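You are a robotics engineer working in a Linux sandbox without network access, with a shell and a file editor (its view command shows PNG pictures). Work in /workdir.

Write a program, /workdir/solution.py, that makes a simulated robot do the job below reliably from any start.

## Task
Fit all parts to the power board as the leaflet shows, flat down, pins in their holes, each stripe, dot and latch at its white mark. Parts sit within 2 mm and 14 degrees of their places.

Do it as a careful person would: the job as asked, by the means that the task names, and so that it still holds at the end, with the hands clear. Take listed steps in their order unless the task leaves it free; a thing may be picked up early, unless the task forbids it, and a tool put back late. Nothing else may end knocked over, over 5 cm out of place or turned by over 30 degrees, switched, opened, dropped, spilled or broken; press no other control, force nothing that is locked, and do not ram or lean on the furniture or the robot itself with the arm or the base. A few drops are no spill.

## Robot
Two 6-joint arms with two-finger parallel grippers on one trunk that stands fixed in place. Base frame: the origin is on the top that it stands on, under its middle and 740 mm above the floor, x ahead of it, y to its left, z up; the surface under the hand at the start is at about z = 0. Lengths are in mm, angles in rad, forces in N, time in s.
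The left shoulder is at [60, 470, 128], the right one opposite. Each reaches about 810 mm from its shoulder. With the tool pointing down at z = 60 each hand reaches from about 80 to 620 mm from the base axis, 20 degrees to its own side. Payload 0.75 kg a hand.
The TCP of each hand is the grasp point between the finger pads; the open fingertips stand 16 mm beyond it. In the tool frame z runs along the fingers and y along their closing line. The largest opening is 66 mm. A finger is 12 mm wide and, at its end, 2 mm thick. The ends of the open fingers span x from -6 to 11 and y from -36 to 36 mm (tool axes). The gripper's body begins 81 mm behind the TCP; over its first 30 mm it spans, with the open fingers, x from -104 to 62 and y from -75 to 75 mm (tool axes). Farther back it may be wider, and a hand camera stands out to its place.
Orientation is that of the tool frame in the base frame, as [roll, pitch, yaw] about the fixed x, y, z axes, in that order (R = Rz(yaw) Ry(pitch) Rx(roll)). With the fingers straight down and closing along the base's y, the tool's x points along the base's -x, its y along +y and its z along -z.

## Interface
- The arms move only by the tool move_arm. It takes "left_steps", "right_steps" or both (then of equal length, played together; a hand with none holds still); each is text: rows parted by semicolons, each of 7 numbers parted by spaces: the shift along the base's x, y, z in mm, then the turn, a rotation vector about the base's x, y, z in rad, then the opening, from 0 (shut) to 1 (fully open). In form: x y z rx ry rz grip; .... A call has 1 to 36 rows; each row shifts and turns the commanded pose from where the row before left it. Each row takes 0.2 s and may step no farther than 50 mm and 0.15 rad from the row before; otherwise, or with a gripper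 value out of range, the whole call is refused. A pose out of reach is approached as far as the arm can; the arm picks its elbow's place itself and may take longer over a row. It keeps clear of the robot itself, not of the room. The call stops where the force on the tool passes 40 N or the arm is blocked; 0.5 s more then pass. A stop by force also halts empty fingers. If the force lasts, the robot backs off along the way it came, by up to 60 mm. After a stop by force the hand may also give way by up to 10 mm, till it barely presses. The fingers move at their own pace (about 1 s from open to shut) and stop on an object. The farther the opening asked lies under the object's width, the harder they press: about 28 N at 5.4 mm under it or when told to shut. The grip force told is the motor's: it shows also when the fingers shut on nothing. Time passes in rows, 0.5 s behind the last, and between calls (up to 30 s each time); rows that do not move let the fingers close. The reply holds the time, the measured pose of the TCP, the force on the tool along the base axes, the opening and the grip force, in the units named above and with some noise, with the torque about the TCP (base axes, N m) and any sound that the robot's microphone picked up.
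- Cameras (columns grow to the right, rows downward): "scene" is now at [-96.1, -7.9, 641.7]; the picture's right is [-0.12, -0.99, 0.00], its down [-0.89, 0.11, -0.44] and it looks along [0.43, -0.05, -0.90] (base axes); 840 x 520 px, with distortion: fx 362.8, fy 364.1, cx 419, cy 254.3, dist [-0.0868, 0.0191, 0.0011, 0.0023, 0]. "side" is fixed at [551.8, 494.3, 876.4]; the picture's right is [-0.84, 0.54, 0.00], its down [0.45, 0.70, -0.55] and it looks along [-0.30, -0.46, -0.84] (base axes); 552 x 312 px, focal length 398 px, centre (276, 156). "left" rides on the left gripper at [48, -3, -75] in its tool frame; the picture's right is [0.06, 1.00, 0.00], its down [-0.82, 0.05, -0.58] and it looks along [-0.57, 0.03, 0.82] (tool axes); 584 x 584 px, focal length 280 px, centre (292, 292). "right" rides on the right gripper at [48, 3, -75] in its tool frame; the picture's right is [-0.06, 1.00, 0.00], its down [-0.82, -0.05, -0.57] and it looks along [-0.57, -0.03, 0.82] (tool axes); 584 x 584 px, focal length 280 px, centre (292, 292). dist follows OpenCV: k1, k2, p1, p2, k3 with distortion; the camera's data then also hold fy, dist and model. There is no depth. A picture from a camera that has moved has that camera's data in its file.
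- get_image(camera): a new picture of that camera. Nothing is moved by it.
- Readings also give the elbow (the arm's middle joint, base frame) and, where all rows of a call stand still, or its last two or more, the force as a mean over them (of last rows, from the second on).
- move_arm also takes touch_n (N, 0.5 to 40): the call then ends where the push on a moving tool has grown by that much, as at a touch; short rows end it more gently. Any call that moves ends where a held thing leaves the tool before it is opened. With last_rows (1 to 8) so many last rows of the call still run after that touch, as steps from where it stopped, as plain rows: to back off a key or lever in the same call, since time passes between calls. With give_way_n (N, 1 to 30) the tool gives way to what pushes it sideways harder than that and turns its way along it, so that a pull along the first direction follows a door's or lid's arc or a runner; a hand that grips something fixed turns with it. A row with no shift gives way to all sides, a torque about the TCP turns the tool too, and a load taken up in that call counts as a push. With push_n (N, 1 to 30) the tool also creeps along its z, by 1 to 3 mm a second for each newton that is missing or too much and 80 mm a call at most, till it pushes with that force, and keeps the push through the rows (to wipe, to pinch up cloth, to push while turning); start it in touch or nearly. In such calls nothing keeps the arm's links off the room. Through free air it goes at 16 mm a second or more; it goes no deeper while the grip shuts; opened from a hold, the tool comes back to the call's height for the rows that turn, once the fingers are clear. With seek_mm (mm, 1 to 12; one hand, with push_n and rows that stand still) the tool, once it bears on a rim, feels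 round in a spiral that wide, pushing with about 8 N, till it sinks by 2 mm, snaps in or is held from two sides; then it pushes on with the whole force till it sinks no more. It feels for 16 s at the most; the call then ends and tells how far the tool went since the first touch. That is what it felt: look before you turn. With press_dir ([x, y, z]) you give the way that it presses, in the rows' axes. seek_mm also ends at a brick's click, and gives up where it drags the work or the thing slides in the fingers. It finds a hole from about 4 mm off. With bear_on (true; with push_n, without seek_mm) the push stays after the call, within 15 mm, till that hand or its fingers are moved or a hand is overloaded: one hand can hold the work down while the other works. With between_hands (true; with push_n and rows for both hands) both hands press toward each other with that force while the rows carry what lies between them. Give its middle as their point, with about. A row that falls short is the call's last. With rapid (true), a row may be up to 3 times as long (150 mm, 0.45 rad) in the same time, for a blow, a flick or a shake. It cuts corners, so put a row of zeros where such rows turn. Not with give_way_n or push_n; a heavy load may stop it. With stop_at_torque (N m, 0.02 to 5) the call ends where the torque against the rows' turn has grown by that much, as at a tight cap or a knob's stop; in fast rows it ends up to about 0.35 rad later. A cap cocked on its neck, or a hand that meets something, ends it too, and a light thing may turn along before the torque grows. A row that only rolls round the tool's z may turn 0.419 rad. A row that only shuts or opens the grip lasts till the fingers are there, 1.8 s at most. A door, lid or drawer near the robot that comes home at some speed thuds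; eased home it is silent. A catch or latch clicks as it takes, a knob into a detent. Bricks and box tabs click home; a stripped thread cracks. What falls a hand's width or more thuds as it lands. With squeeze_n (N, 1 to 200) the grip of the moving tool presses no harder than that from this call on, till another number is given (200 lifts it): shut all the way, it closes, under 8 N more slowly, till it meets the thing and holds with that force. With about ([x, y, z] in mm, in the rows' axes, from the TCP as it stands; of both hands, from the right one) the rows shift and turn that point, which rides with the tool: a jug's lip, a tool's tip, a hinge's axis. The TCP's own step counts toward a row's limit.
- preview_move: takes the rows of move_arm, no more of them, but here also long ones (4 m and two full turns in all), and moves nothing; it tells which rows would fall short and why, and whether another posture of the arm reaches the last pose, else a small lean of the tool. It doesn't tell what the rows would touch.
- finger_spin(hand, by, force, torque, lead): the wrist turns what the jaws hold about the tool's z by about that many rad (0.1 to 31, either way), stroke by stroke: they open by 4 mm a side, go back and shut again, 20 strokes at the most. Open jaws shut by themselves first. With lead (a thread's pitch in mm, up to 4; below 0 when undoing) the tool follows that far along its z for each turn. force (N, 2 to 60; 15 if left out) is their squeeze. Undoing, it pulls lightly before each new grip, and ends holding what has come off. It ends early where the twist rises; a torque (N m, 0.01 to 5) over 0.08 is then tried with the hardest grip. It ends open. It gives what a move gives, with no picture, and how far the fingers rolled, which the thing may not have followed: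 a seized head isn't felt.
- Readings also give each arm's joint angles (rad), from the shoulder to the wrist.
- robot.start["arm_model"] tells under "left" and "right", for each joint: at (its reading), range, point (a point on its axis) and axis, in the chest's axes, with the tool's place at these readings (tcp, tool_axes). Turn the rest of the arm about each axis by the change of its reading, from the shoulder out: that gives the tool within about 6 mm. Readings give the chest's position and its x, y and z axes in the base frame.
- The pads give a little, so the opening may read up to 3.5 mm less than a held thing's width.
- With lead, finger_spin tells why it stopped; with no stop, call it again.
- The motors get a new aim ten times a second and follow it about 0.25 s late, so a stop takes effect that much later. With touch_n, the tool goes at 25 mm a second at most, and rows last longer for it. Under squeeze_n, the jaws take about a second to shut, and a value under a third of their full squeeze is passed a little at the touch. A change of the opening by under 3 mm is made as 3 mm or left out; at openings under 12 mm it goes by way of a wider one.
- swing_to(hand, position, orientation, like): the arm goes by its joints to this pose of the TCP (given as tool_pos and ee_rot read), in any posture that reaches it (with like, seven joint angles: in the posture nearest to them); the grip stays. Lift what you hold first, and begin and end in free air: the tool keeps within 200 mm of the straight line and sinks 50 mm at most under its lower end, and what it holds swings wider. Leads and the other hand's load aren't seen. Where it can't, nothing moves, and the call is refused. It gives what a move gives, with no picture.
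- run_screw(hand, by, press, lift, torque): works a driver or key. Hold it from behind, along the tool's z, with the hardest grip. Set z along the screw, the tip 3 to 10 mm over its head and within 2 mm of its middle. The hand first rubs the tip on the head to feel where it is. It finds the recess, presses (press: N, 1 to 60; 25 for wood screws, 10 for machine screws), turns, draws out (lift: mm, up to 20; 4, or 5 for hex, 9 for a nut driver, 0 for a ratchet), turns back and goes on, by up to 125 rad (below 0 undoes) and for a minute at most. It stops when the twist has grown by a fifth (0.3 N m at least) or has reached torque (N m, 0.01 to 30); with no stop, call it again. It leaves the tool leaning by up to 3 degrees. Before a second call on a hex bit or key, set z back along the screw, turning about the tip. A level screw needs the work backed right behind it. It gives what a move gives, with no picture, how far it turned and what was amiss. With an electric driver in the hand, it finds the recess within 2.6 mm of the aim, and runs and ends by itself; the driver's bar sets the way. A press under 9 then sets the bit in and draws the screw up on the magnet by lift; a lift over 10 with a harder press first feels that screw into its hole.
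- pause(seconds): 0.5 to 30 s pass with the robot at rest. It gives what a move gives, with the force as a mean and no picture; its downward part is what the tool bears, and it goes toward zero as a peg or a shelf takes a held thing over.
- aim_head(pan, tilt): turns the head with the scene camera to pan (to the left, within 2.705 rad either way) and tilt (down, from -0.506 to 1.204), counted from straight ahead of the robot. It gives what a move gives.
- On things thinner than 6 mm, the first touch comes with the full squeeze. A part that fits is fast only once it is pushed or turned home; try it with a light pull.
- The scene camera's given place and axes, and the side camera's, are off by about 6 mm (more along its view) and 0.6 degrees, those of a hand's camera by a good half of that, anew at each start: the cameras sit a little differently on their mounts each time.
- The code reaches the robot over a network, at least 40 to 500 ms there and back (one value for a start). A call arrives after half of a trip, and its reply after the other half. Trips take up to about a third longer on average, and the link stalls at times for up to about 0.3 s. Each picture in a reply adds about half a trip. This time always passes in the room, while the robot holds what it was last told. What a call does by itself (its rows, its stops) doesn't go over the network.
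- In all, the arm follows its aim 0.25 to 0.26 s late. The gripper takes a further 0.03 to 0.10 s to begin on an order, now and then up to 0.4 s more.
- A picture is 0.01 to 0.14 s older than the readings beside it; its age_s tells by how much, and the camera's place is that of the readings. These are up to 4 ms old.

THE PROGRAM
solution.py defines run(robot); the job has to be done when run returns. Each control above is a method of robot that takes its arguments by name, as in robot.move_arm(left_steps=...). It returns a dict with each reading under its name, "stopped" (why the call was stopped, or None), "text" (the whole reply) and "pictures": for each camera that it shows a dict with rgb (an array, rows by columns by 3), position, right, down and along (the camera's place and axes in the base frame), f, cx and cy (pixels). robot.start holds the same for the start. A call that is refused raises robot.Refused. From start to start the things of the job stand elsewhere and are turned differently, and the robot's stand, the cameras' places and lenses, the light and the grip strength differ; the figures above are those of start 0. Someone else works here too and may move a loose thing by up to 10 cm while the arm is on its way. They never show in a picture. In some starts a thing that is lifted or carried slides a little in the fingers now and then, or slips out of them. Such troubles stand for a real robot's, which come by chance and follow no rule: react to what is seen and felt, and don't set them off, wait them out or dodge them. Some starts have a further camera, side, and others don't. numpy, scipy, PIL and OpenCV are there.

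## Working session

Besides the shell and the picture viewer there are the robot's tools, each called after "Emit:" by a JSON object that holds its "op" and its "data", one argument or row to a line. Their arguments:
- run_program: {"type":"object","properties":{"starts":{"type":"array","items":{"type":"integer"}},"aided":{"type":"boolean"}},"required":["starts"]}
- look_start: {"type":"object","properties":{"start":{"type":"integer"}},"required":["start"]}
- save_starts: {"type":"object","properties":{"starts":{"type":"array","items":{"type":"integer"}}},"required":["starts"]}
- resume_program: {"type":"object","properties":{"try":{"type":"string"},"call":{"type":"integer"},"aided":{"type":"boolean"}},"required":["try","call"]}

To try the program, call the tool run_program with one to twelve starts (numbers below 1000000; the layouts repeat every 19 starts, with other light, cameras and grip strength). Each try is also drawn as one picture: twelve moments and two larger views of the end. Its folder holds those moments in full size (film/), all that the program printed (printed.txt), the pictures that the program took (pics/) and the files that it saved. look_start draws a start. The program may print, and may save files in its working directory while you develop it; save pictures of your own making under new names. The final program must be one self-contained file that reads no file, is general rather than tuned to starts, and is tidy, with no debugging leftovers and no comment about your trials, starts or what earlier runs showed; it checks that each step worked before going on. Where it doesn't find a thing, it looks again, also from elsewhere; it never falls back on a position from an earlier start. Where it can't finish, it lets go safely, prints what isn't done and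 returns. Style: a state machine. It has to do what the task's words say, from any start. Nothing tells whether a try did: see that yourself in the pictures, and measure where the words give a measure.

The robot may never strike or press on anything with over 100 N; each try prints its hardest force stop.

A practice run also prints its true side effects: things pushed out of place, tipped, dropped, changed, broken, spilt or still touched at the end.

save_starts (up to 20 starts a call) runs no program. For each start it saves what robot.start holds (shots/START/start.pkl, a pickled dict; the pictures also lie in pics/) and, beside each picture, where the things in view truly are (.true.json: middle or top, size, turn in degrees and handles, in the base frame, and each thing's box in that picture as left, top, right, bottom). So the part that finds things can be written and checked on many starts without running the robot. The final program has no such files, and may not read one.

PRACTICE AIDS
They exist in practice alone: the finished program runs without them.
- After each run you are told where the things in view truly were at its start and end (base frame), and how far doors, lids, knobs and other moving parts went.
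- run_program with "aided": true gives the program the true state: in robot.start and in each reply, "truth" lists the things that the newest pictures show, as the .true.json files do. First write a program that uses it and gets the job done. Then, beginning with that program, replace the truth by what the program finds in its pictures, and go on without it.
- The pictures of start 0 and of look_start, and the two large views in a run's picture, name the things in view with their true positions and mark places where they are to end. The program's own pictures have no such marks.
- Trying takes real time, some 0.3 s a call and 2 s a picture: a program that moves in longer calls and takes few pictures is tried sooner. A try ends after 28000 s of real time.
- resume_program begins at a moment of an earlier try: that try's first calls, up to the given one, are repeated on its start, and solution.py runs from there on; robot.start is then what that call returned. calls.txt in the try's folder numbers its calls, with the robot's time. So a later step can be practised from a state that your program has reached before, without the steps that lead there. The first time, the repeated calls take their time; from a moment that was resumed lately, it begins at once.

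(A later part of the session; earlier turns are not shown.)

```bash
cd /workdir; cat src/30_parts.py src/35_colours.py src/40_vision.py
```

```text
# ---------------------------------------------------------------- the parts' shapes

PIN_LENGTH = 4.0


@dataclass
class Solid:
    """A convex solid between two rings of corners, with the colours of its sides and ends."""
    low: np.ndarray
    high: np.ndarray
    sides: list
    ends: tuple
    smooth: bool = False

    def faces(self):
        """Corners, outward normal and colour of each side, then of the two ends."""
        middle = (self.low + self.high).mean(0) / 2
        rings = [np.array([self.low[k - 1], self.low[k], self.high[k], self.high[k - 1]])
                 for k in range(len(self.low))] + [self.low, self.high]
        for ring, colour in zip(rings, [*self.sides, *self.ends]):
            normal = unit(np.cross(ring[1] - ring[0], ring[2] - ring[1]))
            yield ring, normal * np.sign(normal @ (ring[0] - middle)), colour


def prism(outline, low, high, colour, axis=2, ends=None, smooth=False):
    rings = [np.insert(np.array(outline, float), axis, level, axis=1) for level in (low, high)]
    sides = [colour] * len(outline) if isinstance(colour, str) else colour
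    return Solid(*rings, sides, ends or (sides[0], sides[0]), smooth)


def box(x0, x1, y0, y1, z0, z1, colour):
    return prism(corners_of(x0, y0, x1, y1), z0, z1, colour)


def drum(centre, radius, low, high, colour, axis=2, ends=None, count=24):
    angles = (np.arange(count) + 0.5) * 2 * np.pi / count
    outline = np.add(centre, radius * (1 + 3 / count ** 2) * np.c_[np.cos(angles), np.sin(angles)])
    return prism(outline, low, high, colour, axis, ends, smooth=True)


class Blocker:
    """Tells where rays meet a set of solids."""

    def __init__(self, solids):
        faces = [list(solid.faces()) for solid in solids]
        self.normals = np.array([n for group in faces for _, n, _ in group], np.float32)
        self.levels = np.array([n @ ring[0] for group in faces for ring, n, _ in group], np.float32)
        self.firsts = np.cumsum([0] + [len(group) for group in faces[:-1]])

    def entries(self, origins, directions):
        """How far along each ray it enters a solid first; infinite where it meets none."""
        room = self.levels - origins.astype(np.float32) @ self.normals.T
        rate = directions.astype(np.float32) @ self.normals.T + np.float32(1e-9)
        reach = room / rate
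        enter = np.maximum.reduceat(np.where(rate < 0, reach, 0), self.firsts, axis=1).clip(0)
        leave = np.minimum.reduceat(np.where(rate > 0, reach, np.inf), self.firsts, axis=1)
        return np.where(enter < leave, enter, np.inf).min(1)

    def inside(self, points):
        depth = points @ self.normals.T - self.levels
        return (np.maximum.reduceat(depth, self.firsts, axis=1) < 0).any(1)


def spread_directions(count):
    k = np.arange(count) + 0.5
    z, angle = 1 - 2 * k / count, k * 2.399963
    return np.c_[np.sqrt(1 - z * z) * np.cos(angle), np.sqrt(1 - z * z) * np.sin(angle), z]


class Shape:
    """A kind of part, with its pins down from z = 0, as samples of its faces, edges and pins."""
    DIRECTIONS = spread_directions(150)

    def __init__(self, kind, solids, half, is_round=False, two_way=False):
        self.kind, self.round, self.two_way = kind, is_round, two_way
        self.low, self.high = np.array(half[0], float), np.array(half[1], float)
        self.middle, self.size = (self.low + self.high) / 2, self.high - self.low
        self.radius = norm(self.size) / 2 + 1
        self.blocker = Blocker(solids)
        self.pins = np.array([(x, y, z) for x, y in PINS[kind] for z in (-1.0, -1.8, -2.6, -3.2)])
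        tips = [(x, y, -PIN_LENGTH) for x, y in PINS[kind]]
        self.hull = np.vstack([ring for solid in solids for ring in (solid.low, solid.high)] + [tips])
        self.hull = self.hull[ConvexHull(self.hull).vertices]
        self.bulk = Blocker(solids + [box(x - 0.6, x + 0.6, y - 0.6, y + 0.6, -PIN_LENGTH, 0, 'metal')
                                      for x, y in PINS[kind]])
        self.sample_faces(solids, max(1.0, self.radius / 16))
        self.sample_edges(solids, max(1.0, self.radius / 16))
        self.few = np.random.default_rng(0).choice(len(self.dots), 220, p=self.areas / self.areas.sum())
        self.shown = np.array([self.seen(self.dots[self.few], self.normals[self.few], 1e4 * direction)
                               for direction in self.DIRECTIONS], np.float32)
        self.shown *= self.areas.sum() / len(self.few)

    def sample_faces(self, solids, pitch):
        samples = []
        for ring, normal, colour in (face for solid in solids for face in solid.faces()):
            u = unit(ring[1] - ring[0])
            axes = np.array([u, np.cross(normal, u)])
            flat = ((ring - ring[0]) @ axes.T).astype(np.float32)
            low, span = flat.min(0), np.ptp(flat, axis=0)
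            if span.min() < 0.3:
                continue
            counts = np.maximum(1, np.round(span / pitch)).astype(int)
            for cell in np.ndindex(*counts):
                at = low + (np.array(cell) + 0.5) * span / counts
                if len(ring) == 4 or cv2.pointPolygonTest(flat, tuple(at), False) > 0:
                    samples.append((ring[0] + at @ axes, normal, np.prod(span / counts), colour))
        dots, normals, areas, colours = (np.array(column) for column in zip(*samples))
        free = ~self.blocker.inside(dots + 0.05 * normals)
        self.dots, self.normals, self.areas = dots[free], normals[free], areas[free]
        self.colours, self.paint = np.unique(colours[free], return_inverse=True)

    def sample_edges(self, solids, pitch):
        samples = []
        for solid in solids:
            faces, count = list(solid.faces()), len(solid.low)
            thin = norm(solid.high[0] - solid.low[0]) < 0.3
            for k in range(count):
                lines = [(solid.high[k - 1], solid.high[k], faces[k], faces[-1], False)]
                if not thin:
                    after = faces[(k + 1) % count]
                    lines += [(solid.low[k - 1], solid.low[k], faces[k], faces[-2], False),
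                              (solid.low[k], solid.high[k], faces[k], after,
                               solid.smooth and faces[k][2] == after[2])]
                for a, b, one, other, soft in lines:
                    steps = max(1, round(norm(b - a) / pitch))
                    samples += [(a + (b - a) * (t + 0.5) / steps, (b - a) / steps, one[1], other[1], soft,
                                 one[2] != other[2] or thin) for t in range(steps)]
        columns = [np.array(column) for column in zip(*samples)]
        at, _, one, other = columns[:4]
        free = ~(self.blocker.inside(at + 0.2 * one - 0.05 * other * ~columns[4][:, None])
                 & ~columns[5] & self.blocker.inside(at + 0.2 * other - 0.05 * one))
        self.edges, self.along, self.one, self.other, self.soft, self.painted = (c[free] for c in columns)

    def seen(self, points, normals, eye):
        """How squarely each point faces the eye; 0 where it is hidden."""
        toward = eye - points
        toward /= np.linalg.norm(toward, axis=1, keepdims=True)
        facing = (toward * normals).sum(1).clip(0)
        front = facing > 0
        facing[front] *= np.isinf(self.blocker.entries(points[front] + 0.15 * normals[front], toward[front]))
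        return facing

    def outline(self, eye):
        """The edge samples that show from the eye, and which of them are outer or painted edges."""
        toward = eye - self.edges
        a, b = (toward * self.one).sum(1) > 0, (toward * self.other).sum(1) > 0
        index = np.flatnonzero((a != b) | (a & ~self.soft))
        lifted = self.edges[index] + 0.12 * (self.one + self.other)[index]
        index = index[np.isinf(self.blocker.entries(lifted, toward[index]))]
        return index, ((a != b) | self.painted)[index]

    def look_alikes(self):
        """Turns about its middle that leave its outline much the same."""
        if self.round:
            turns = [rx(flip) @ rz(spin) for flip in (0, np.pi) for spin in np.arange(12) * np.pi / 6]
        else:
            turns = [R for R in np.round(Rotation.create_group('O').as_matrix())
                     if np.abs(np.abs(R) @ self.size / self.size - 1).max() < 0.45]
        return [pose(R, self.middle - R @ self.middle) for R in turns]


def connector(kind, length, colour):
    x = length / 2
    solids = [box(-x, x, -5, 5, 0, 14, colour), box(-3, 3, 5, 7, 7, 13.5, colour),
              box(1.3 - x, x - 1.3, -3.7, 3.7, 14, 14.1, 'dark ' + colour)]
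    return Shape(kind, solids, ((-x, -5, 0), (x, 5, 14)))


def capacitor(kind, radius, height, colour, stripe):
    sleeve = [stripe if abs(k - 12) <= 2 else colour for k in range(24)]
    body = drum((0, 0), radius, 0, height, sleeve, ends=('black', colour))
    rim = body.high[9:15, :2]
    solids = [body, drum((0, 0), 0.74 * radius, height, height + 0.15, 'metal'),
              prism([*rim, 0.74 * rim[-1], 0.74 * rim[0]], height, height + 0.1, stripe)]
    return Shape(kind, solids, ((-radius, -radius, 0), (radius, radius, height)), is_round=True)


def transformer(kind, size, colour, dot):
    x, y, z = size[0] / 2, size[1] / 2, size[2]
    coil = [(sx * 0.68 * x, level) for sx, level in ((-1, 0.16 * z), (1, 0.16 * z), (1, z - 1.5))]
    coil += [(0.68 * x - 1.5, z), (1.5 - 0.68 * x, z), (-0.68 * x, z - 1.5)]
    solids = [box(-0.8 * x, 0.8 * x, -y, y, 0, 0.16 * z, 'black'),
              prism(coil, 2 - y, y - 2, colour, axis=1),
              box(-x, x, -0.42 * y, 0.42 * y, 0.16 * z, 0.8 * z, 'ferrite'),
              box(-x - 0.1, x + 0.1, -0.3 * y, 0.3 * y, 0.16 * z, 0.8 * z + 0.1, colour),
              drum(dot, 1.9, z, z + 0.1, 'white', count=10)]
    solids += [box(-0.8 * x, 0.8 * x, s * (y - 0.5) - 0.5, s * (y - 0.5) + 0.5, 0.16 * z, 0.66 * z, 'black')
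               for s in (-1, 1)]
    return Shape(kind, solids, ((-x, -y, 0), (x, y, z)))


def make_shapes():
    choke = [box(-11, 11, -8.5, 8.5, 0, 3, 'black'), box(-11.1, 11.1, -2.2, 2.2, 19, 22, 'ferrite')]
    choke += [box(x - 0.5, x + 0.5, -8, 8, 3, 19.5, 'black') for x in (-9.5, 0, 9.5)]
    choke += [box(x - 0.6, x + 0.6, -2.2, 2.2, 3, 19, 'ferrite') for x in (-10.5, 10.5)]
    choke += [drum((0, 11.2), 7.2, x, x + 8.5, 'copper', axis=0, count=12) for x in (-9, 0.5)]
    sink = [box(-17, 17, -3.5, -1.5, 0, 33, 'aluminium'), box(-8, 8, -8.5, -3.5, 4, 24, 'black'),
            drum((0, 19), 2.7, -8.5, -8.7, 'metal', axis=1, count=10)]
    sink += [box(x - 0.65, x + 0.65, -1.5, 8.5, 0, 33, 'aluminium') for x in np.linspace(-16.35, 16.35, 7)]
    shapes = [
        connector('mains connector', 16, 'cream'),
        connector('output connector', 26, 'green'),
        connector('backlight connector', 20, 'red'),
        Shape('drum choke', [drum((0, 0), 6.3, 0, 16, 'black')], ((-6.5, -6.5, 0), (6.5, 6.5, 16)),
              is_round=True, two_way=True),
        Shape('relay', [box(-9.5, 9.5, -8, 8, 0, 16, 'blue'), box(-8.7, -5.2, -6.5, 6.5, 16, 16.1, 'white')],
              ((-9.5, -8, 0), (9.5, 8, 16))),
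        Shape('line choke', choke, ((-11, -8.5, 0), (11, 8.5, 22)), two_way=True),
        Shape('film capacitor', [box(-13, 13, -5.5, 5.5, 0, 20, 'yellow')], ((-13, -5.5, 0), (13, 5.5, 20)),
              two_way=True),
        transformer('large transformer', (32, 30, 26), 'amber', (-6, -8)),
        transformer('small transformer', (20, 20, 18), 'teal', (-3.5, -4.5)),
        capacitor('small capacitor', 6.5, 22, 'leaf', 'gold'),
        capacitor('bulk capacitor', 12.5, 40, 'brown', 'cream'),
        Shape('heat sink', sink, ((-17, -3.5, 0), (17, 8.5, 33))),
    ]
    return {shape.kind: shape for shape in shapes}


# ---------------------------------------------------------------- colours

BOARD_BROWN = np.array([165.0, 122.0, 68.0])
# A surface's usual RGB in a picture balanced on the board's brown, and how much its brightness varies.
PALETTE = {
    'cream': ((190, 180, 160), 0.3), 'dark cream': ((80, 72, 62), 0.4),
    'green': ((42, 115, 50), 0.3), 'dark green': ((12, 38, 15), 0.4),
    'red': ((160, 42, 32), 0.3), 'dark red': ((60, 10, 8), 0.4),
    'black': ((34, 31, 29), 0.35), 'ferrite': ((55, 53, 50), 0.35),
    'blue': ((24, 64, 125), 0.3), 'white': ((215, 205, 190), 0.25),
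    'yellow': ((190, 150, 25), 0.3), 'amber': ((175, 130, 15), 0.3),
    'copper': ((100, 38, 12), 0.4), 'teal': ((28, 100, 88), 0.3),
    'leaf': ((30, 70, 38), 0.3), 'gold': ((160, 135, 70), 0.3),
    'brown': ((72, 40, 28), 0.3), 'metal': ((150, 145, 138), 0.45),
    'aluminium': ((125, 118, 112), 0.55),
    'table': ((66, 98, 72), 0.3), 'mat': ((60, 82, 112), 0.3), 'foam': ((175, 112, 108), 0.25),
    'paper': ((200, 192, 180), 0.3), 'board': ((165, 122, 68), 0.25), 'cloth': ((180, 92, 40), 0.3),
}
TONE_BINS, TONE_STEP, TONE_LOW = (20, 56, 56), np.array([0.16, 0.06, 0.06]), np.array([2.7, -1.5, -2.0])


def tones(rgb):
    """Logarithms of the brightness, of red over green and of blue over green."""
    logs = np.log(np.asarray(rgb, np.float32) + 12)
    return np.stack([logs.mean(-1), logs[..., 0] - logs[..., 1], logs[..., 2] - logs[..., 1]], -1)


def tone_bins(rgb):
    cells = np.clip(((tones(rgb) - TONE_LOW) / TONE_STEP).astype(int), 0, np.array(TONE_BINS) - 1)
    return np.ravel_multi_index(np.moveaxis(cells, -1, 0), TONE_BINS)


def tone_shares(rgb, blur=(0.7, 0.6, 0.6)):
    counts = np.bincount(tone_bins(rgb).ravel(), minlength=np.prod(TONE_BINS)).astype(np.float32)
    return gaussian_filter(counts.reshape(TONE_BINS), blur).ravel() / max(1, counts.sum())


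@functools.cache
def likelihood(colour):
    """How often a surface shows each tone, under shade, gloss, noise and an unsure balance."""
    rgb, spread = PALETTE[colour]
    rng, count = np.random.default_rng(0), 60000
    shade = np.exp(rng.normal(0, spread, (count, 1)) + rng.normal(0, 0.04, (count, 3))) * rgb
    gloss = rng.exponential(1, (count, 1)) * np.where(rng.random((count, 1)) < 0.2, 45, 12)
    shown = (shade ** 2.2 + gloss ** 2.2) ** (1 / 2.2) + rng.normal(0, 2, (count, 3))
    return tone_shares(np.clip(shown, 0, 255 * np.exp(rng.normal(0, 0.1, (count, 1)))))


@functools.cache
def backdrop():
    return sum(likelihood(colour) for colour in ('table', 'mat', 'foam', 'paper')) / 4


# ---------------------------------------------------------------- finding a part's pose

FINGER_X, FINGER_TIP = 2.5, 16.0


def finger(sign, opening, length=72.0):
    """The wedge of a finger in the tool frame."""
    rings = []
    for back in (0.0, length):
        half, inner, outer = 5.5 + 0.33 * back, opening / 2 + 0.07 * back, opening / 2 + 2 + 0.28 * back
        rings.append(np.array([(x, sign * y, FINGER_TIP - back) for x, y in
                               corners_of(FINGER_X - half, inner, FINGER_X + half, outer)]))
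    return Solid(*rings, ['black'] * 4, ('black', 'black'))


def finger_mask(view, margin):
    """The pixels that the view's own hand may cover."""
    mask = np.zeros(view.rgb.shape[:2], np.uint8)
    if view.tool is not None:
        for sign in (-1, 1):
            wedge = finger(sign, view.opening)
            root = wedge.high * [0.9, 1, 1] + [0, 0, -10]
            for corners in ((wedge.low, wedge.high), (wedge.high, root)):
                pixels = view.project(carry(view.tool, np.vstack(corners))).clip(-3000, 3000)
                cv2.fillConvexPoly(mask, cv2.convexHull(pixels.round().astype(np.int32)), 1)
        mask[int(0.93 * len(mask)):] = 1
    return cv2.dilate(mask, np.ones((2 * margin + 1,) * 2, np.uint8)) > 0


class Patch:
    """The piece of a view round a part, and the odds of each of the part's colours in it."""

    def __init__(self, view, shape, centre, slack, held=False):
        self.view, self.shape, self.eye = view, shape, view.pose[:3, 3]
        self.scale = view.f / ((centre - self.eye) @ view.pose[:3, 2])
        middle, inner = view.project(centre), (shape.radius + slack) * self.scale
        half = int(inner + 12 * self.scale)
        self.corner = np.round(middle).astype(int) - half
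        pixels = (self.corner + np.mgrid[:2 * half + 1, :2 * half + 1][::-1].transpose(1, 2, 0)).astype(np.float32)
        rgb = cv2.remap(view.rgb, pixels, None, cv2.INTER_NEAREST, borderMode=cv2.BORDER_REPLICATE) * view.gain
        covered = cv2.remap(finger_mask(view, 3).astype(np.uint8), pixels, None, cv2.INTER_NEAREST) > 0
        self.valid = (view.holds(pixels) & (~covered | held)).astype(np.float32)
        self.fingers = Blocker([finger(s, view.opening + 0.5) for s in (-1, 1)]) if held else None
        self.image = cv2.GaussianBlur(np.sqrt(rgb + 10).astype(np.float32), (0, 0), 0.6)
        rgb = cv2.GaussianBlur(rgb.astype(np.float32), (0, 0), 0.5)
        around = rgb[(np.linalg.norm(pixels - middle, axis=2) > inner) & (self.valid > 0)]
        other = (0.5 * tone_shares(around) + 0.3 * tone_shares(around[:, None] * [[0.8], [0.62], [0.45]])
                 + 0.2 * backdrop() + 4e-6)
        bins = tone_bins(rgb)
        self.odds = np.array([np.log((likelihood(colour)[bins] + 2e-6) / other[bins]).clip(-3, 3)
                              for colour in shape.colours], np.float32)
        self.any = self.odds.max(0) * self.valid
        self.odds = (0.7 * self.odds + 0.3 * self.any) * self.valid

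    def pixels(self, points):
        return self.view.project(points) - self.corner

    def read(self, image, pixels):
        return cv2.remap(image, np.atleast_3d(pixels).astype(np.float32), None, cv2.INTER_LINEAR)

    def clear(self, points):
        """Which points are in the picture and not behind the fingers that hold the part."""
        clear = self.read(self.valid, self.pixels(points)[None])[0] > 0.99
        if self.fingers:
            local, eye = carry(inv(self.view.tool), points), carry(inv(self.view.tool), self.eye)
            clear &= np.isinf(self.fingers.entries(local + 0.01 * (eye - local), eye - local))
        return clear

    def rough_scores(self, turns, places):
        """How well the part's colours fit, for many poses at once."""
        shape, camera = self.shape, self.view.pose
        toward = np.einsum('nji,nj->ni', turns, self.eye - places - turns @ shape.middle)
        shown = shape.shown[np.argmax(toward @ shape.DIRECTIONS.T, axis=1)]
        local = (camera[:3, :3].T @ turns).astype(np.float32) @ shape.dots[shape.few].T.astype(np.float32)
        local += ((places - self.eye) @ camera[:3, :3])[:, :, None].astype(np.float32)
        x, y = (np.clip(local[:, k] / local[:, 2] * self.view.f + float(self.view.centre[k] - self.corner[k] + 0.5),
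                        0, len(self.valid) - 1).astype(np.int32) for k in (0, 1))
        return (self.odds[shape.paint[shape.few], y, x] * shown).sum(1)

    def features(self, T, reach):
        """The edges and pins that show at the pose T, and how strong such a line is across each."""
        shape, eye = self.shape, carry(inv(T), self.eye)
        index, outer = shape.outline(eye)
        pins = shape.pins[np.isinf(shape.blocker.entries(shape.pins, eye - shape.pins))]
        points = carry(T, np.vstack([shape.edges[index], pins]))
        along = np.vstack([shape.along[index], np.tile(EZ, (len(pins), 1))]) @ T[:3, :3].T
        is_pin = np.arange(len(points)) >= len(index)
        pixels = self.pixels(points)
        along = self.pixels(points + along) - pixels
        length = np.linalg.norm(along, axis=1) + 1e-6
        across = along[:, ::-1] * [1, -1] / length[:, None]
        weight = length / self.scale * np.r_[np.where(outer, 1, 0.4), np.full(len(pins), 2.0)] * self.clear(points)
        beside = max(2, round(2.4 * self.scale))
        steps = 0.5 * np.arange(-reach - beside, reach + beside + 1)
        profile = self.read(self.image, pixels[:, None] + steps[:, None] * across[:, None])
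        count = 2 * reach + 1

        def shifted(by):
            return profile[:, beside + by:beside + by + count]

        edge = np.linalg.norm(shifted(2) - shifted(-2), axis=2)
        ridge = np.sqrt(((shifted(0) - shifted(beside)) * (shifted(0) - shifted(-beside))).sum(2).clip(0))
        return points, across, weight, is_pin, np.where(is_pin[:, None], ridge, edge)

    def score(self, T):
        """How well colours, edges and pins fit at the pose T, and the area (mm2) that shows."""
        shape = self.shape
        dots = carry(T, shape.dots)
        shown = shape.seen(shape.dots, shape.normals, carry(inv(T), self.eye)) * shape.areas * self.clear(dots)
        pixels = self.pixels(dots)[None]
        odds = np.array([self.read(odds, pixels)[0] for odds in self.odds])[shape.paint, np.arange(len(dots))]
        _, _, weight, is_pin, strength = self.features(T, 1)
        lines = np.minimum(strength.max(1) / np.where(is_pin, 1.2, 1.0), 1) - 0.4
        return shown @ odds + 4 * weight @ (lines * np.where(is_pin, 2, 1)), shown.sum()


def snap(patches, T, doubt=(5, 5, 5, 0.5, 0.5, 0.5), reaches=(2.0, 1.2, 0.8, 0.6)):
    """Pulls the pose T onto the edges and pins in the patches; doubt is in the part's own axes."""
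    shape, x = patches[0].shape, np.zeros(6)
    start, back = T @ pose(p=shape.middle), pose(p=-shape.middle)
    for reach in reaches:
        A, b, w = [], [], []
        for patch in patches:
            steps = max(3, round(2 * reach * patch.scale))
            points, across, weight, _, strength = patch.features(T, steps)
            offsets = np.arange(-steps, steps + 1)
            peaks = (strength[:, 1:-1] >= strength[:, :-2]) & (strength[:, 1:-1] > strength[:, 2:])
            merit = peaks * np.sqrt(strength[:, 1:-1]) * np.exp(-0.7 * (offsets[1:-1] / steps) ** 2)
            best, rows = merit.argmax(1) + 1, np.arange(len(points))
            before, top, after = (strength[rows, best + k] for k in (-1, 0, 1))
            found = offsets[best] + 0.5 * (before - after) / np.minimum(before - 2 * top + after, -1e-6)
            here, pixels = start @ small(x), patch.pixels(points)
            shifts = [np.broadcast_to(axis, points.shape) for axis in here[:3, :3].T]
            shifts += [np.cross(axis, points - here[:3, 3]) for axis in here[:3, :3].T]
            A.append(np.array([((patch.pixels(points + 1e-3 * s) - pixels) * across).sum(1) for s in shifts]).T
                     * 1e3 / patch.scale)
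            b.append(0.5 * found.clip(-steps, steps) / patch.scale)
            w.append(weight * peaks.any(1) * np.minimum(top, 1.5) ** 2)
        A, b, w = np.vstack(A), np.concatenate(b), np.concatenate(w)
        stiff, step = 1 / np.square(doubt), np.zeros(6)
        for width in (1.0, 0.6, 0.35, 0.25):
            trust = w / (1 + ((A @ step - b) / (width * reach)) ** 2) ** 2
            step = np.linalg.solve(A.T * trust @ A + np.diag(stiff), A.T * trust @ b - stiff * x)
        x += step
        T = start @ small(x) @ back
    return T


@dataclass
class Fit:
    pose: np.ndarray
    score: float
    quality: float  # the score for each mm2 that shows
    lead: float = 0.0  # over the best pose that is turned otherwise


def judge(patches, T):
    score, area = np.sum([patch.score(T) for patch in patches], axis=0)
    return Fit(T, score, score / max(area, 30))


def climb(patches, turns, middles, rounds, rng, tries=16):
    """Lets each of these poses wander to where the colours fit better."""
    offset, rows = patches[0].shape.middle, np.arange(len(turns))
    for shift, angle in rounds:
        spins = rng.normal(0, angle, (len(rows), tries, 3))
        shifts = rng.normal(0, shift, (len(rows), tries, 3))
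        spins[:, :tries // 4 + 1], shifts[:, -tries // 4:], shifts[:, 0] = 0, 0, 0
        new_turns = Rotation.from_rotvec(spins.reshape(-1, 3)).as_matrix() @ np.repeat(turns, tries, 0)
        new_middles = (middles[:, None] + shifts).reshape(-1, 3)
        scores = sum(p.rough_scores(new_turns, new_middles - new_turns @ offset) for p in patches)
        best = rows * tries + scores.reshape(-1, tries).argmax(1)
        turns, middles, scores = new_turns[best], new_middles[best], scores[best]
    order = np.argsort(-scores)
    return turns[order], middles[order], scores[order]


def turned_by(shape, A, B, spin=True):
    """The angle between two poses of a part, leaving out what makes no difference to it."""
    if shape.round and not spin:
        return math.acos(np.clip(A[:3, 2] @ B[:3, 2], -1, 1))
    return min(norm(turn_vector(A[:3, :3].T @ B[:3, :3] @ rz(a))) for a in (0, np.pi)[:1 + shape.two_way])


def middle_in(patches, centre, slack):
    """The point near centre round which the part's colours gather in all patches."""
    steps = np.arange(-slack, slack + 0.1, 1.5)
    grid = centre + np.stack(np.meshgrid(steps, steps, np.arange(-6, 6.1, 1.5)), -1).reshape(len(steps), -1, 3)
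    votes = sum(p.read(cv2.GaussianBlur(p.any.clip(-1), (0, 0), 0.35 * p.shape.radius * p.scale), p.pixels(grid))
                for p in patches)
    return grid.reshape(-1, 3)[votes.argmax()]


def locate(views, shape, centre, slack, keep=8):
    """The pose of a part that lies within slack of centre, turned in any way."""
    rng = np.random.default_rng(0)
    centre = middle_in([Patch(view, shape, centre, slack) for view in views], centre, slack)
    patches = [Patch(view, shape, centre, 3) for view in views]
    turns = Rotation.random(1500, random_state=0).as_matrix()
    scores = sum(p.rough_scores(turns, centre - turns @ shape.middle) for p in patches)
    turns = turns[np.argsort(-scores)[:60]]
    turns, middles, _ = climb(patches, turns, np.tile(centre, (60, 1)), [(2, 0.2), (1.5, 0.15), (1, 0.1)], rng)
    turns, middles, _ = climb(patches, turns[:12], middles[:12], [(0.8, 0.1), (0.5, 0.06), (0.4, 0.04)], rng)
    best = snap(patches, pose(turns[0], middles[0] - turns[0] @ shape.middle))
    others = np.array([best @ alike for alike in shape.look_alikes()])
    turns, middles, _ = climb(patches, np.r_[turns[:4], others[:, :3, :3]],
                              np.r_[middles[:4], others[:, :3, :3] @ shape.middle + others[:, :3, 3]],
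                              [(0.8, 0.06), (0.5, 0.04), (0.3, 0.03)], rng)
    starts = []
    for R, middle in zip(turns, middles):
        T = pose(R, middle - R @ shape.middle)
        if all(turned_by(shape, T, other) > 0.4 for other in starts):
            starts.append(T)
    fits = sorted((judge(patches, snap(patches, T)) for T in starts[:keep]), key=lambda fit: -fit.score)
    rivals = [fit.score for fit in fits if turned_by(shape, fit.pose, fits[0].pose, spin=False) > 0.6]
    fits[0].lead = (fits[0].score - max(rivals, default=0)) / len(views)
    return fits[0]
```

```bash
cd /workdir; cat src/50_arm.py dev/xcommon.py dev/data.py tmp/f1.py dev/build.py
```

```text
# ---------------------------------------------------------------- one arm

def twist_at(point, origin, axes):
    """How a shift along, and a turn about, these axes at origin move a pose at point."""
    J = np.zeros((6, 6))
    J[:3, :3] = J[3:, 3:] = axes
    J[:3, 3:] = np.cross(axes.T, point - origin).T
    return J


class Arm:
    """An arm whose joint angles and poses are the true ones, as far as its calibration knows them."""
    PARK = np.array([0.1, -0.5, 1.7, 0, 1.7, 0])

    def __init__(self, robot, name):
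        self.robot, self.name, self.side = robot, name, SIDES[name]
        self.errors = np.zeros(18)  # of its base (6), its joints' zeros (6) and its camera's mount (6)
        self.grip = 1.0
        self.take(robot.start)
        self.aim = self.read.copy()

    def take(self, reply):
        self.reply = reply
        self.read = self.near(inverse(self.side, tool_reading(reply, self.name)),
                              np.delete(reply[self.name + '_joint angles'], 2))
        self.opening = reply[self.name + '_opening']

    @staticmethod
    def near(q, like):
        return like + wrap(q - like)

    def tool_at(self, q):
        return small(self.errors[:6]) @ forward(self.side, q + self.errors[6:12])

    def joints_for(self, T):
        q = inverse(self.side, inv(small(self.errors[:6])) @ T)
        return None if q is None else q - self.errors[6:12]

    @property
    def mount(self):
        return small(self.errors[12:]) @ camera_mount(self.side)

    @property
    def tool(self):
        return self.tool_at(self.read)

    def look(self):
        view = View(self.robot.get_image(camera=self.name)['pictures'][self.name])
        view.q = self.near(inverse(self.side, view.told @ inv(camera_mount(self.side))), self.read)
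        self.read = view.q
        view.pose = self.tool @ self.mount
        return view

    def jacobian(self, q, point):
        """How each of the errors moves a pose at this point that rides on the hand."""
        q = q + self.errors[6:12]
        T, elbow, wrist = links(self.side, q)
        s, upper = -self.side, rz(-self.side * q[0])
        fore = upper @ ry(q[1] + q[2])
        axes = np.array([s * EZ, upper[:, 1], upper[:, 1], s * fore[:, 2],
                         (fore @ rz(s * q[3]))[:, 1], s * T[:3, 2]])
        pivots = np.array([shoulder(self.side)] * 2 + [elbow] + [wrist] * 3)
        return np.c_[twist_at(point, np.zeros(3), np.eye(3)), np.r_[np.cross(axes, point - pivots).T, axes.T],
                     twist_at(point, T[:3, 3], T[:3, :3])]

    def swing(self, q):
        T = forward(self.side, q)
        self.take(self.robot.swing_to(hand=self.name, position=T[:3, 3].tolist(),
                                      orientation=Rotation.from_matrix(T[:3, :3]).as_euler('xyz').tolist(),
                                      like=np.insert(q, 2, 0).tolist()))
        self.aim = q.copy()

    def rows(self, start, end, stride):
        for count in itertools.count(1):
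            poses = [forward(self.side, q) for q in np.linspace(start, end, count + 1)]
            steps = np.array([gap(b, a) for a, b in zip(poses, poses[1:])])
            if np.linalg.norm(steps[:, :3], axis=1).max() <= stride and \
                    np.linalg.norm(steps[:, 3:], axis=1).max() <= 0.14:
                return list(steps)

    def play(self, steps, **options):
        for first in range(0, len(steps), 36):
            text = '; '.join('%.3f %.3f %.3f %.6f %.6f %.6f %.4f' % (*step, self.grip)
                             for step in steps[first:first + 36])
            self.take(self.robot.move_arm(**{self.name + '_steps': text}, **options))
            if self.reply['stopped']:
                return False
        return True

    def follow(self, aims, stride=45.0, rest=0, **options):
        steps = []
        for start, end in zip([self.aim] + list(aims), aims):
            steps += self.rows(start, end, stride)
        done = self.play(steps + [np.zeros(6)] * rest, **options)
        self.aim = np.array(aims[-1] if done else self.read)
        return done


def calibrate(arms, sightings, board):
    """Fits the arms' errors and the board's pose to the cameras' poses as the board showed them."""
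    doubt = np.r_[[3] * 3, [0.006] * 3, [0.008, 0.02, 0.02, 0.06, 0.06, 0.06], [4] * 3, [0.008] * 3]
    weight = 1 / np.r_[np.tile(doubt, len(arms)), 100, 100, 1]
    noise, focus = np.repeat([0.15, 0.0006], 3), pose(p=(0, 0, 110))
    for damping in (100, 30, 10, 3, 2, 2):
        A, b, misses = [np.diag(weight)], [-weight * np.r_[np.ravel([a.errors for a in arms]), 0, 0, 0]], []
        for arm, q, camera in sightings:
            expected = arm.tool_at(q) @ arm.mount @ focus
            miss = gap(board @ camera @ focus, expected) / noise
            J, first = np.zeros((6, len(weight))), 18 * arms.index(arm)
            J[:, first:first + 18] = arm.jacobian(q, expected[:3, 3])
            J[:, -3:] = -twist_at(expected[:3, 3], board[:3, 3], np.eye(3))[:, [0, 1, 5]]
            misses.append(norm(miss) / 6 ** 0.5)
            trust = 1 / math.hypot(1, misses[-1] / damping)
            A.append(trust * J / noise[:, None])
            b.append(trust * miss)
        x = np.linalg.lstsq(np.vstack(A), np.concatenate(b), rcond=None)[0]
        for k, arm in enumerate(arms):
            arm.errors = arm.errors + x[18 * k:18 * k + 18]
        board = moved(board, (x[-3], x[-2], 0), x[-1] * EZ)
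    return board, np.array(misses)
import pickle, time
np.set_printoptions(precision=2,suppress=True,linewidth=190)
LOGF=None
def P(*a):
    global LOGF
    if LOGF is None: LOGF=open('out.txt','w')
    print(*a,file=LOGF,flush=True)
def extra(r): return [l for l in r['text'].split('\n') if l.split(':')[0] not in r and 'joints allow' not in l]
def look_pose(arm,target,dist,R):
    C=pose(R)@arm.mount
    return pose(R,np.array(target)-C[:3,2]*dist-C[:3,3])
BOX=np.array([[x,y,z,1] for x in(-104,62) for y in(-75,75) for z in(-81,-111)]+[[0,y,16,1] for y in(-36,36)],float)
def okq(arm,q,mx,low=70):
    if q is None or q[0]>1.3 or abs(q[3])>1.5 or q[4]<0.3 or (q<JOINT_MIN+.1).any() or (q>JOINT_MAX-.1).any(): return False
    T=arm.tool_at(q); p=BOX@T.T
    return not(p[:,2].min()<low or (p[:,0]-0.577*p[:,2]).max()>mx+150 or np.hypot(p[:,0],p[:,1]).min()<85)
def setup(robot,names=('left',),n=8):
    arms={h:Arm(robot,h) for h in SIDES}
    for a in arms.values(): a.swing(a.PARK)
    pr=Print(); v=View(robot.get_image(camera='scene')['pictures']['scene'])
    sc,board,_=pr.search(v,pose(p=(310,0,24)),180,np.radians(np.arange(0,360,4)))
    rng=np.random.default_rng(1); S=[]; mx=310 if board[0,3]<335 else 360
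    for h in names:
        a=arms[h]; k=0
        while k<n:
            yaw=(k/(n-1)-.5)*4-a.side*0.9; R=rz(yaw)@ry(rng.uniform(-0.7,0.7))@rx(rng.uniform(-.3,.3))@DOWN
            q=a.joints_for(look_pose(a,board[:3,3]+[rng.uniform(-60,50),rng.uniform(-80,80),0],rng.uniform(160,240),R))
            if not okq(a,q,mx) or (k and not all(okq(a,a.aim+(q-a.aim)*t,mx,55) for t in np.linspace(.1,1,10))): continue
            a.follow([q]); k+=1; v=a.look()
            sc,Bs,scale=pr.search(v,board,60,np.radians(np.arange(-9,10,3)),(0.88,0.94,1,1.06,1.13))
            c=v.pose[:3,3]; Bs[:3,3]=c+(Bs[:3,3]-c)/scale; v.pose=board@inv(Bs)@v.pose
            pts,pix=pr.register(v,board,(20,0.1))
            if len(pts)>25:
                S.append((a,v.q,inv(board)@v.pose)); board,m=calibrate(list(arms.values()),S,board)
        P(h,'calib',m,a.errors*np.repeat([1,1e3,57.3,57.3,1,1e3],3),board[:3,3],np.degrees(yaw_of(board)))
        if len(names)>1: a.swing(a.PARK)
    return arms,pr,board
def save(name,v): cv2.imwrite(name+'.png',v.rgb[::-1,::-1,::-1])
WIDTH=np.array([8,50,35,14,18,10])*1e-3
def settle(a,T,tol=0.5,n=4,down=np.array([0,0,-1.]),tag=''):
    q=a.joints_for(T); d=np.where(a.joints_for(moved(T,down*5))-q>=0,1.,-1.)
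    lag=getattr(a,'lag',np.array([0,.025,.009,0,0,0]))
    for k in range(n):
        aim=q-lag; back=a.joints_for(moved(T,-down*25))-q
        back=np.where(-d*back>WIDTH,back,-d*WIDTH)
        a.follow([aim+back,aim],stride=15,rest=1); r=a.tool; v=a.look()
        e=gap(a.tool,T); lag=a.read-aim
        P('   settle',tag,k,e*[1,1,1,1e3,1e3,1e3],'reading',gap(r,T)*[1,1,1,1e3,1e3,1e3],'lag',lag*1e3,d)
        if norm(e[:2])<tol and abs(e[2])<2*tol: break
    a.lag=lag
    return v
def line(a,shift,stride=10,**kw):
    n=int(np.ceil(norm(shift)/stride-1e-6)); q0=a.read; T=a.tool
    dq=a.joints_for(moved(T,shift))-q0
    return a.follow([a.aim+dq],stride=stride,**kw)
from core import *
import pickle,time,json,glob,os,sys
sys.path.insert(0,'/workdir/tmp'); from mont import mont
np.set_printoptions(precision=2,suppress=True,linewidth=190)
class Fake:
    def __init__(s,st): s.start=st
def load007(s):
    f=f'/workdir/tmp/cal007_{s}.pkl'
    st=pickle.load(open(f'/workdir/shots/{s}/start.pkl','rb')); arms={h:Arm(Fake(st),h) for h in SIDES}
    L=pickle.load(open(f'/workdir/runs/007_start{s}/log.pkl','rb'))
    D=pickle.load(open('/workdir/tmp/reg.pkl','rb')); V=D['007',s]+D.get(('004',s),[])
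    board=V[0]['B']; Bt=board.copy()
    S=[(arms[d['h']],inverse(SIDES[d['h']],d['told']@inv(camera_mount(SIDES[d['h']]))),inv(d['B'])@d['cam']) for d in V]
    board,m=calibrate(list(arms.values()),S,board)
    views=[]
    for i,e in enumerate(L):
        if e[0]!='pic': continue
        v=View(e[2]); v.tag=e[4]; v.name=e[1]; v.i=i; v.truth=e[5]
        if e[1] in SIDES:
            a=arms[e[1]]; v.q=inverse(a.side,v.told@inv(camera_mount(a.side))); v.tool=a.tool_at(v.q); v.pose=v.tool@a.mount; v.opening=e[3][e[1]+'_opening']
        views.append(v)
    return arms,board,board@inv(Bt),views
def gains(views,board):
    rng=np.random.default_rng(0); brown=carry(board,np.c_[rng.uniform(-115,115,300),rng.uniform(-70,70,300),np.zeros(300)])
    for h in SIDES:
        A=[]
        for v in views:
            if v.tag=='calib' and v.name==h:
                u=v.project(brown); ok=v.holds(u)&(u[:,1]<240); A.append(v.rgb[u[ok,1].round().astype(int),u[ok,0].round().astype(int)])
        g=BOARD_BROWN/np.median(np.vstack(A),0)
        for v in views:
            if v.name==h: v.gain=g
def groups007(s):
    arms,board,W,views=load007(s); gains(views,board); G={}
    for v in views:
        if isinstance(v.tag,tuple): G.setdefault((v.tag[0],tuple(v.tag[1])),[]).append(v)
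    return [(n.replace(' 2','').replace('bulk','bulk capacitor'),carry(W,p),V) for (n,p),V in G.items()]
def overlay(v,shape,T,size=200,half=None,text='',lines=True):
    c=carry(T,shape.middle); u=v.project(c); sc=v.f/((c-v.pose[:3,3])@v.pose[:3,2]); half=half or shape.radius+5
    k=size/(2*half*sc); M=np.array([[-k,0,size/2+k*u[0]],[0,-k,size/2+k*u[1]]])
    im=cv2.warpAffine(v.rgb[:,:,::-1],M,(size,size),flags=cv2.INTER_CUBIC); im=(255*np.clip(im*v.gain[::-1]/255.,0,1)**0.7).astype(np.uint8)
    f=lambda p: np.round((v.project(carry(T,p))@M[:,:2].T+M[:,2])*16).astype(int)
    if lines:
        eye=carry(inv(T),v.pose[:3,3]); idx,outer=shape.outline(eye)
        for p in f(shape.edges[idx]): cv2.circle(im,tuple(p),10,(255,0,255),-1,cv2.LINE_AA,4)
        pins=shape.pins[np.isinf(shape.blocker.entries(shape.pins,eye-shape.pins))]
        for p in f(pins): cv2.circle(im,tuple(p),10,(0,0,255),-1,cv2.LINE_AA,4)
    cv2.putText(im,text,(2,11),0,.38,(0,255,255))
    return im
from data import *
t=time.time(); SH=make_shapes(); print('shapes',time.time()-t,{k[:8]:(len(s.dots),len(s.edges),len(s.look_alikes())) for k,s in SH.items()})
out=[]
for s in (1,8,17,0):
    ims=[]
    for kind,c,V in groups007(s):
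        sh=SH[kind]; t=time.time()
        V=[v for v in V if v.holds(v.project(c),20)]
        f=locate(V,sh,c,15 if kind in('heat sink','bulk capacitor') else 8); T=f.pose
        print(s,kind,len(V),'q %.2f lead %.0f'%(f.quality,f.lead),carry(T,sh.middle-[0,0,2])-c,'tilt %.1f'%np.degrees(np.arccos(T[2,2])),'yaw %.1f'%np.degrees(yaw_of(T)),'low %.1f'%carry(T,sh.hull)[:,2].min(),'%.1fs'%(time.time()-t))
        out.append((s,kind,T,f.quality))
        ims+=[overlay(v,sh,T,text=f'{kind[:9]} {f.quality:.1f}') for v in V]+[np.zeros((200,200,3),np.uint8)]*(4-len(V))
    mont(ims,f'../tmp/fit{s}.png',8,rot=False)
pickle.dump(out,open('../tmp/fits.pkl','wb'))
import glob,sys
def core(upto='99'):
    return ''.join(open(f).read() for f in sorted(glob.glob('/workdir/src/[0-9]*.py')) if f.split('/')[-1][:2]<=upto)
if __name__=='__main__':
    s=core()
    open('/workdir/dev/core.py','w').write(s)
    if len(sys.argv)>1:
        if sys.argv[1]!='final': s+='\n\n'+open(sys.argv[1]).read()
        open('/workdir/solution.py','w').write(s)
    compile(s,'s','exec'); print(len(s.splitlines()),'lines')
```

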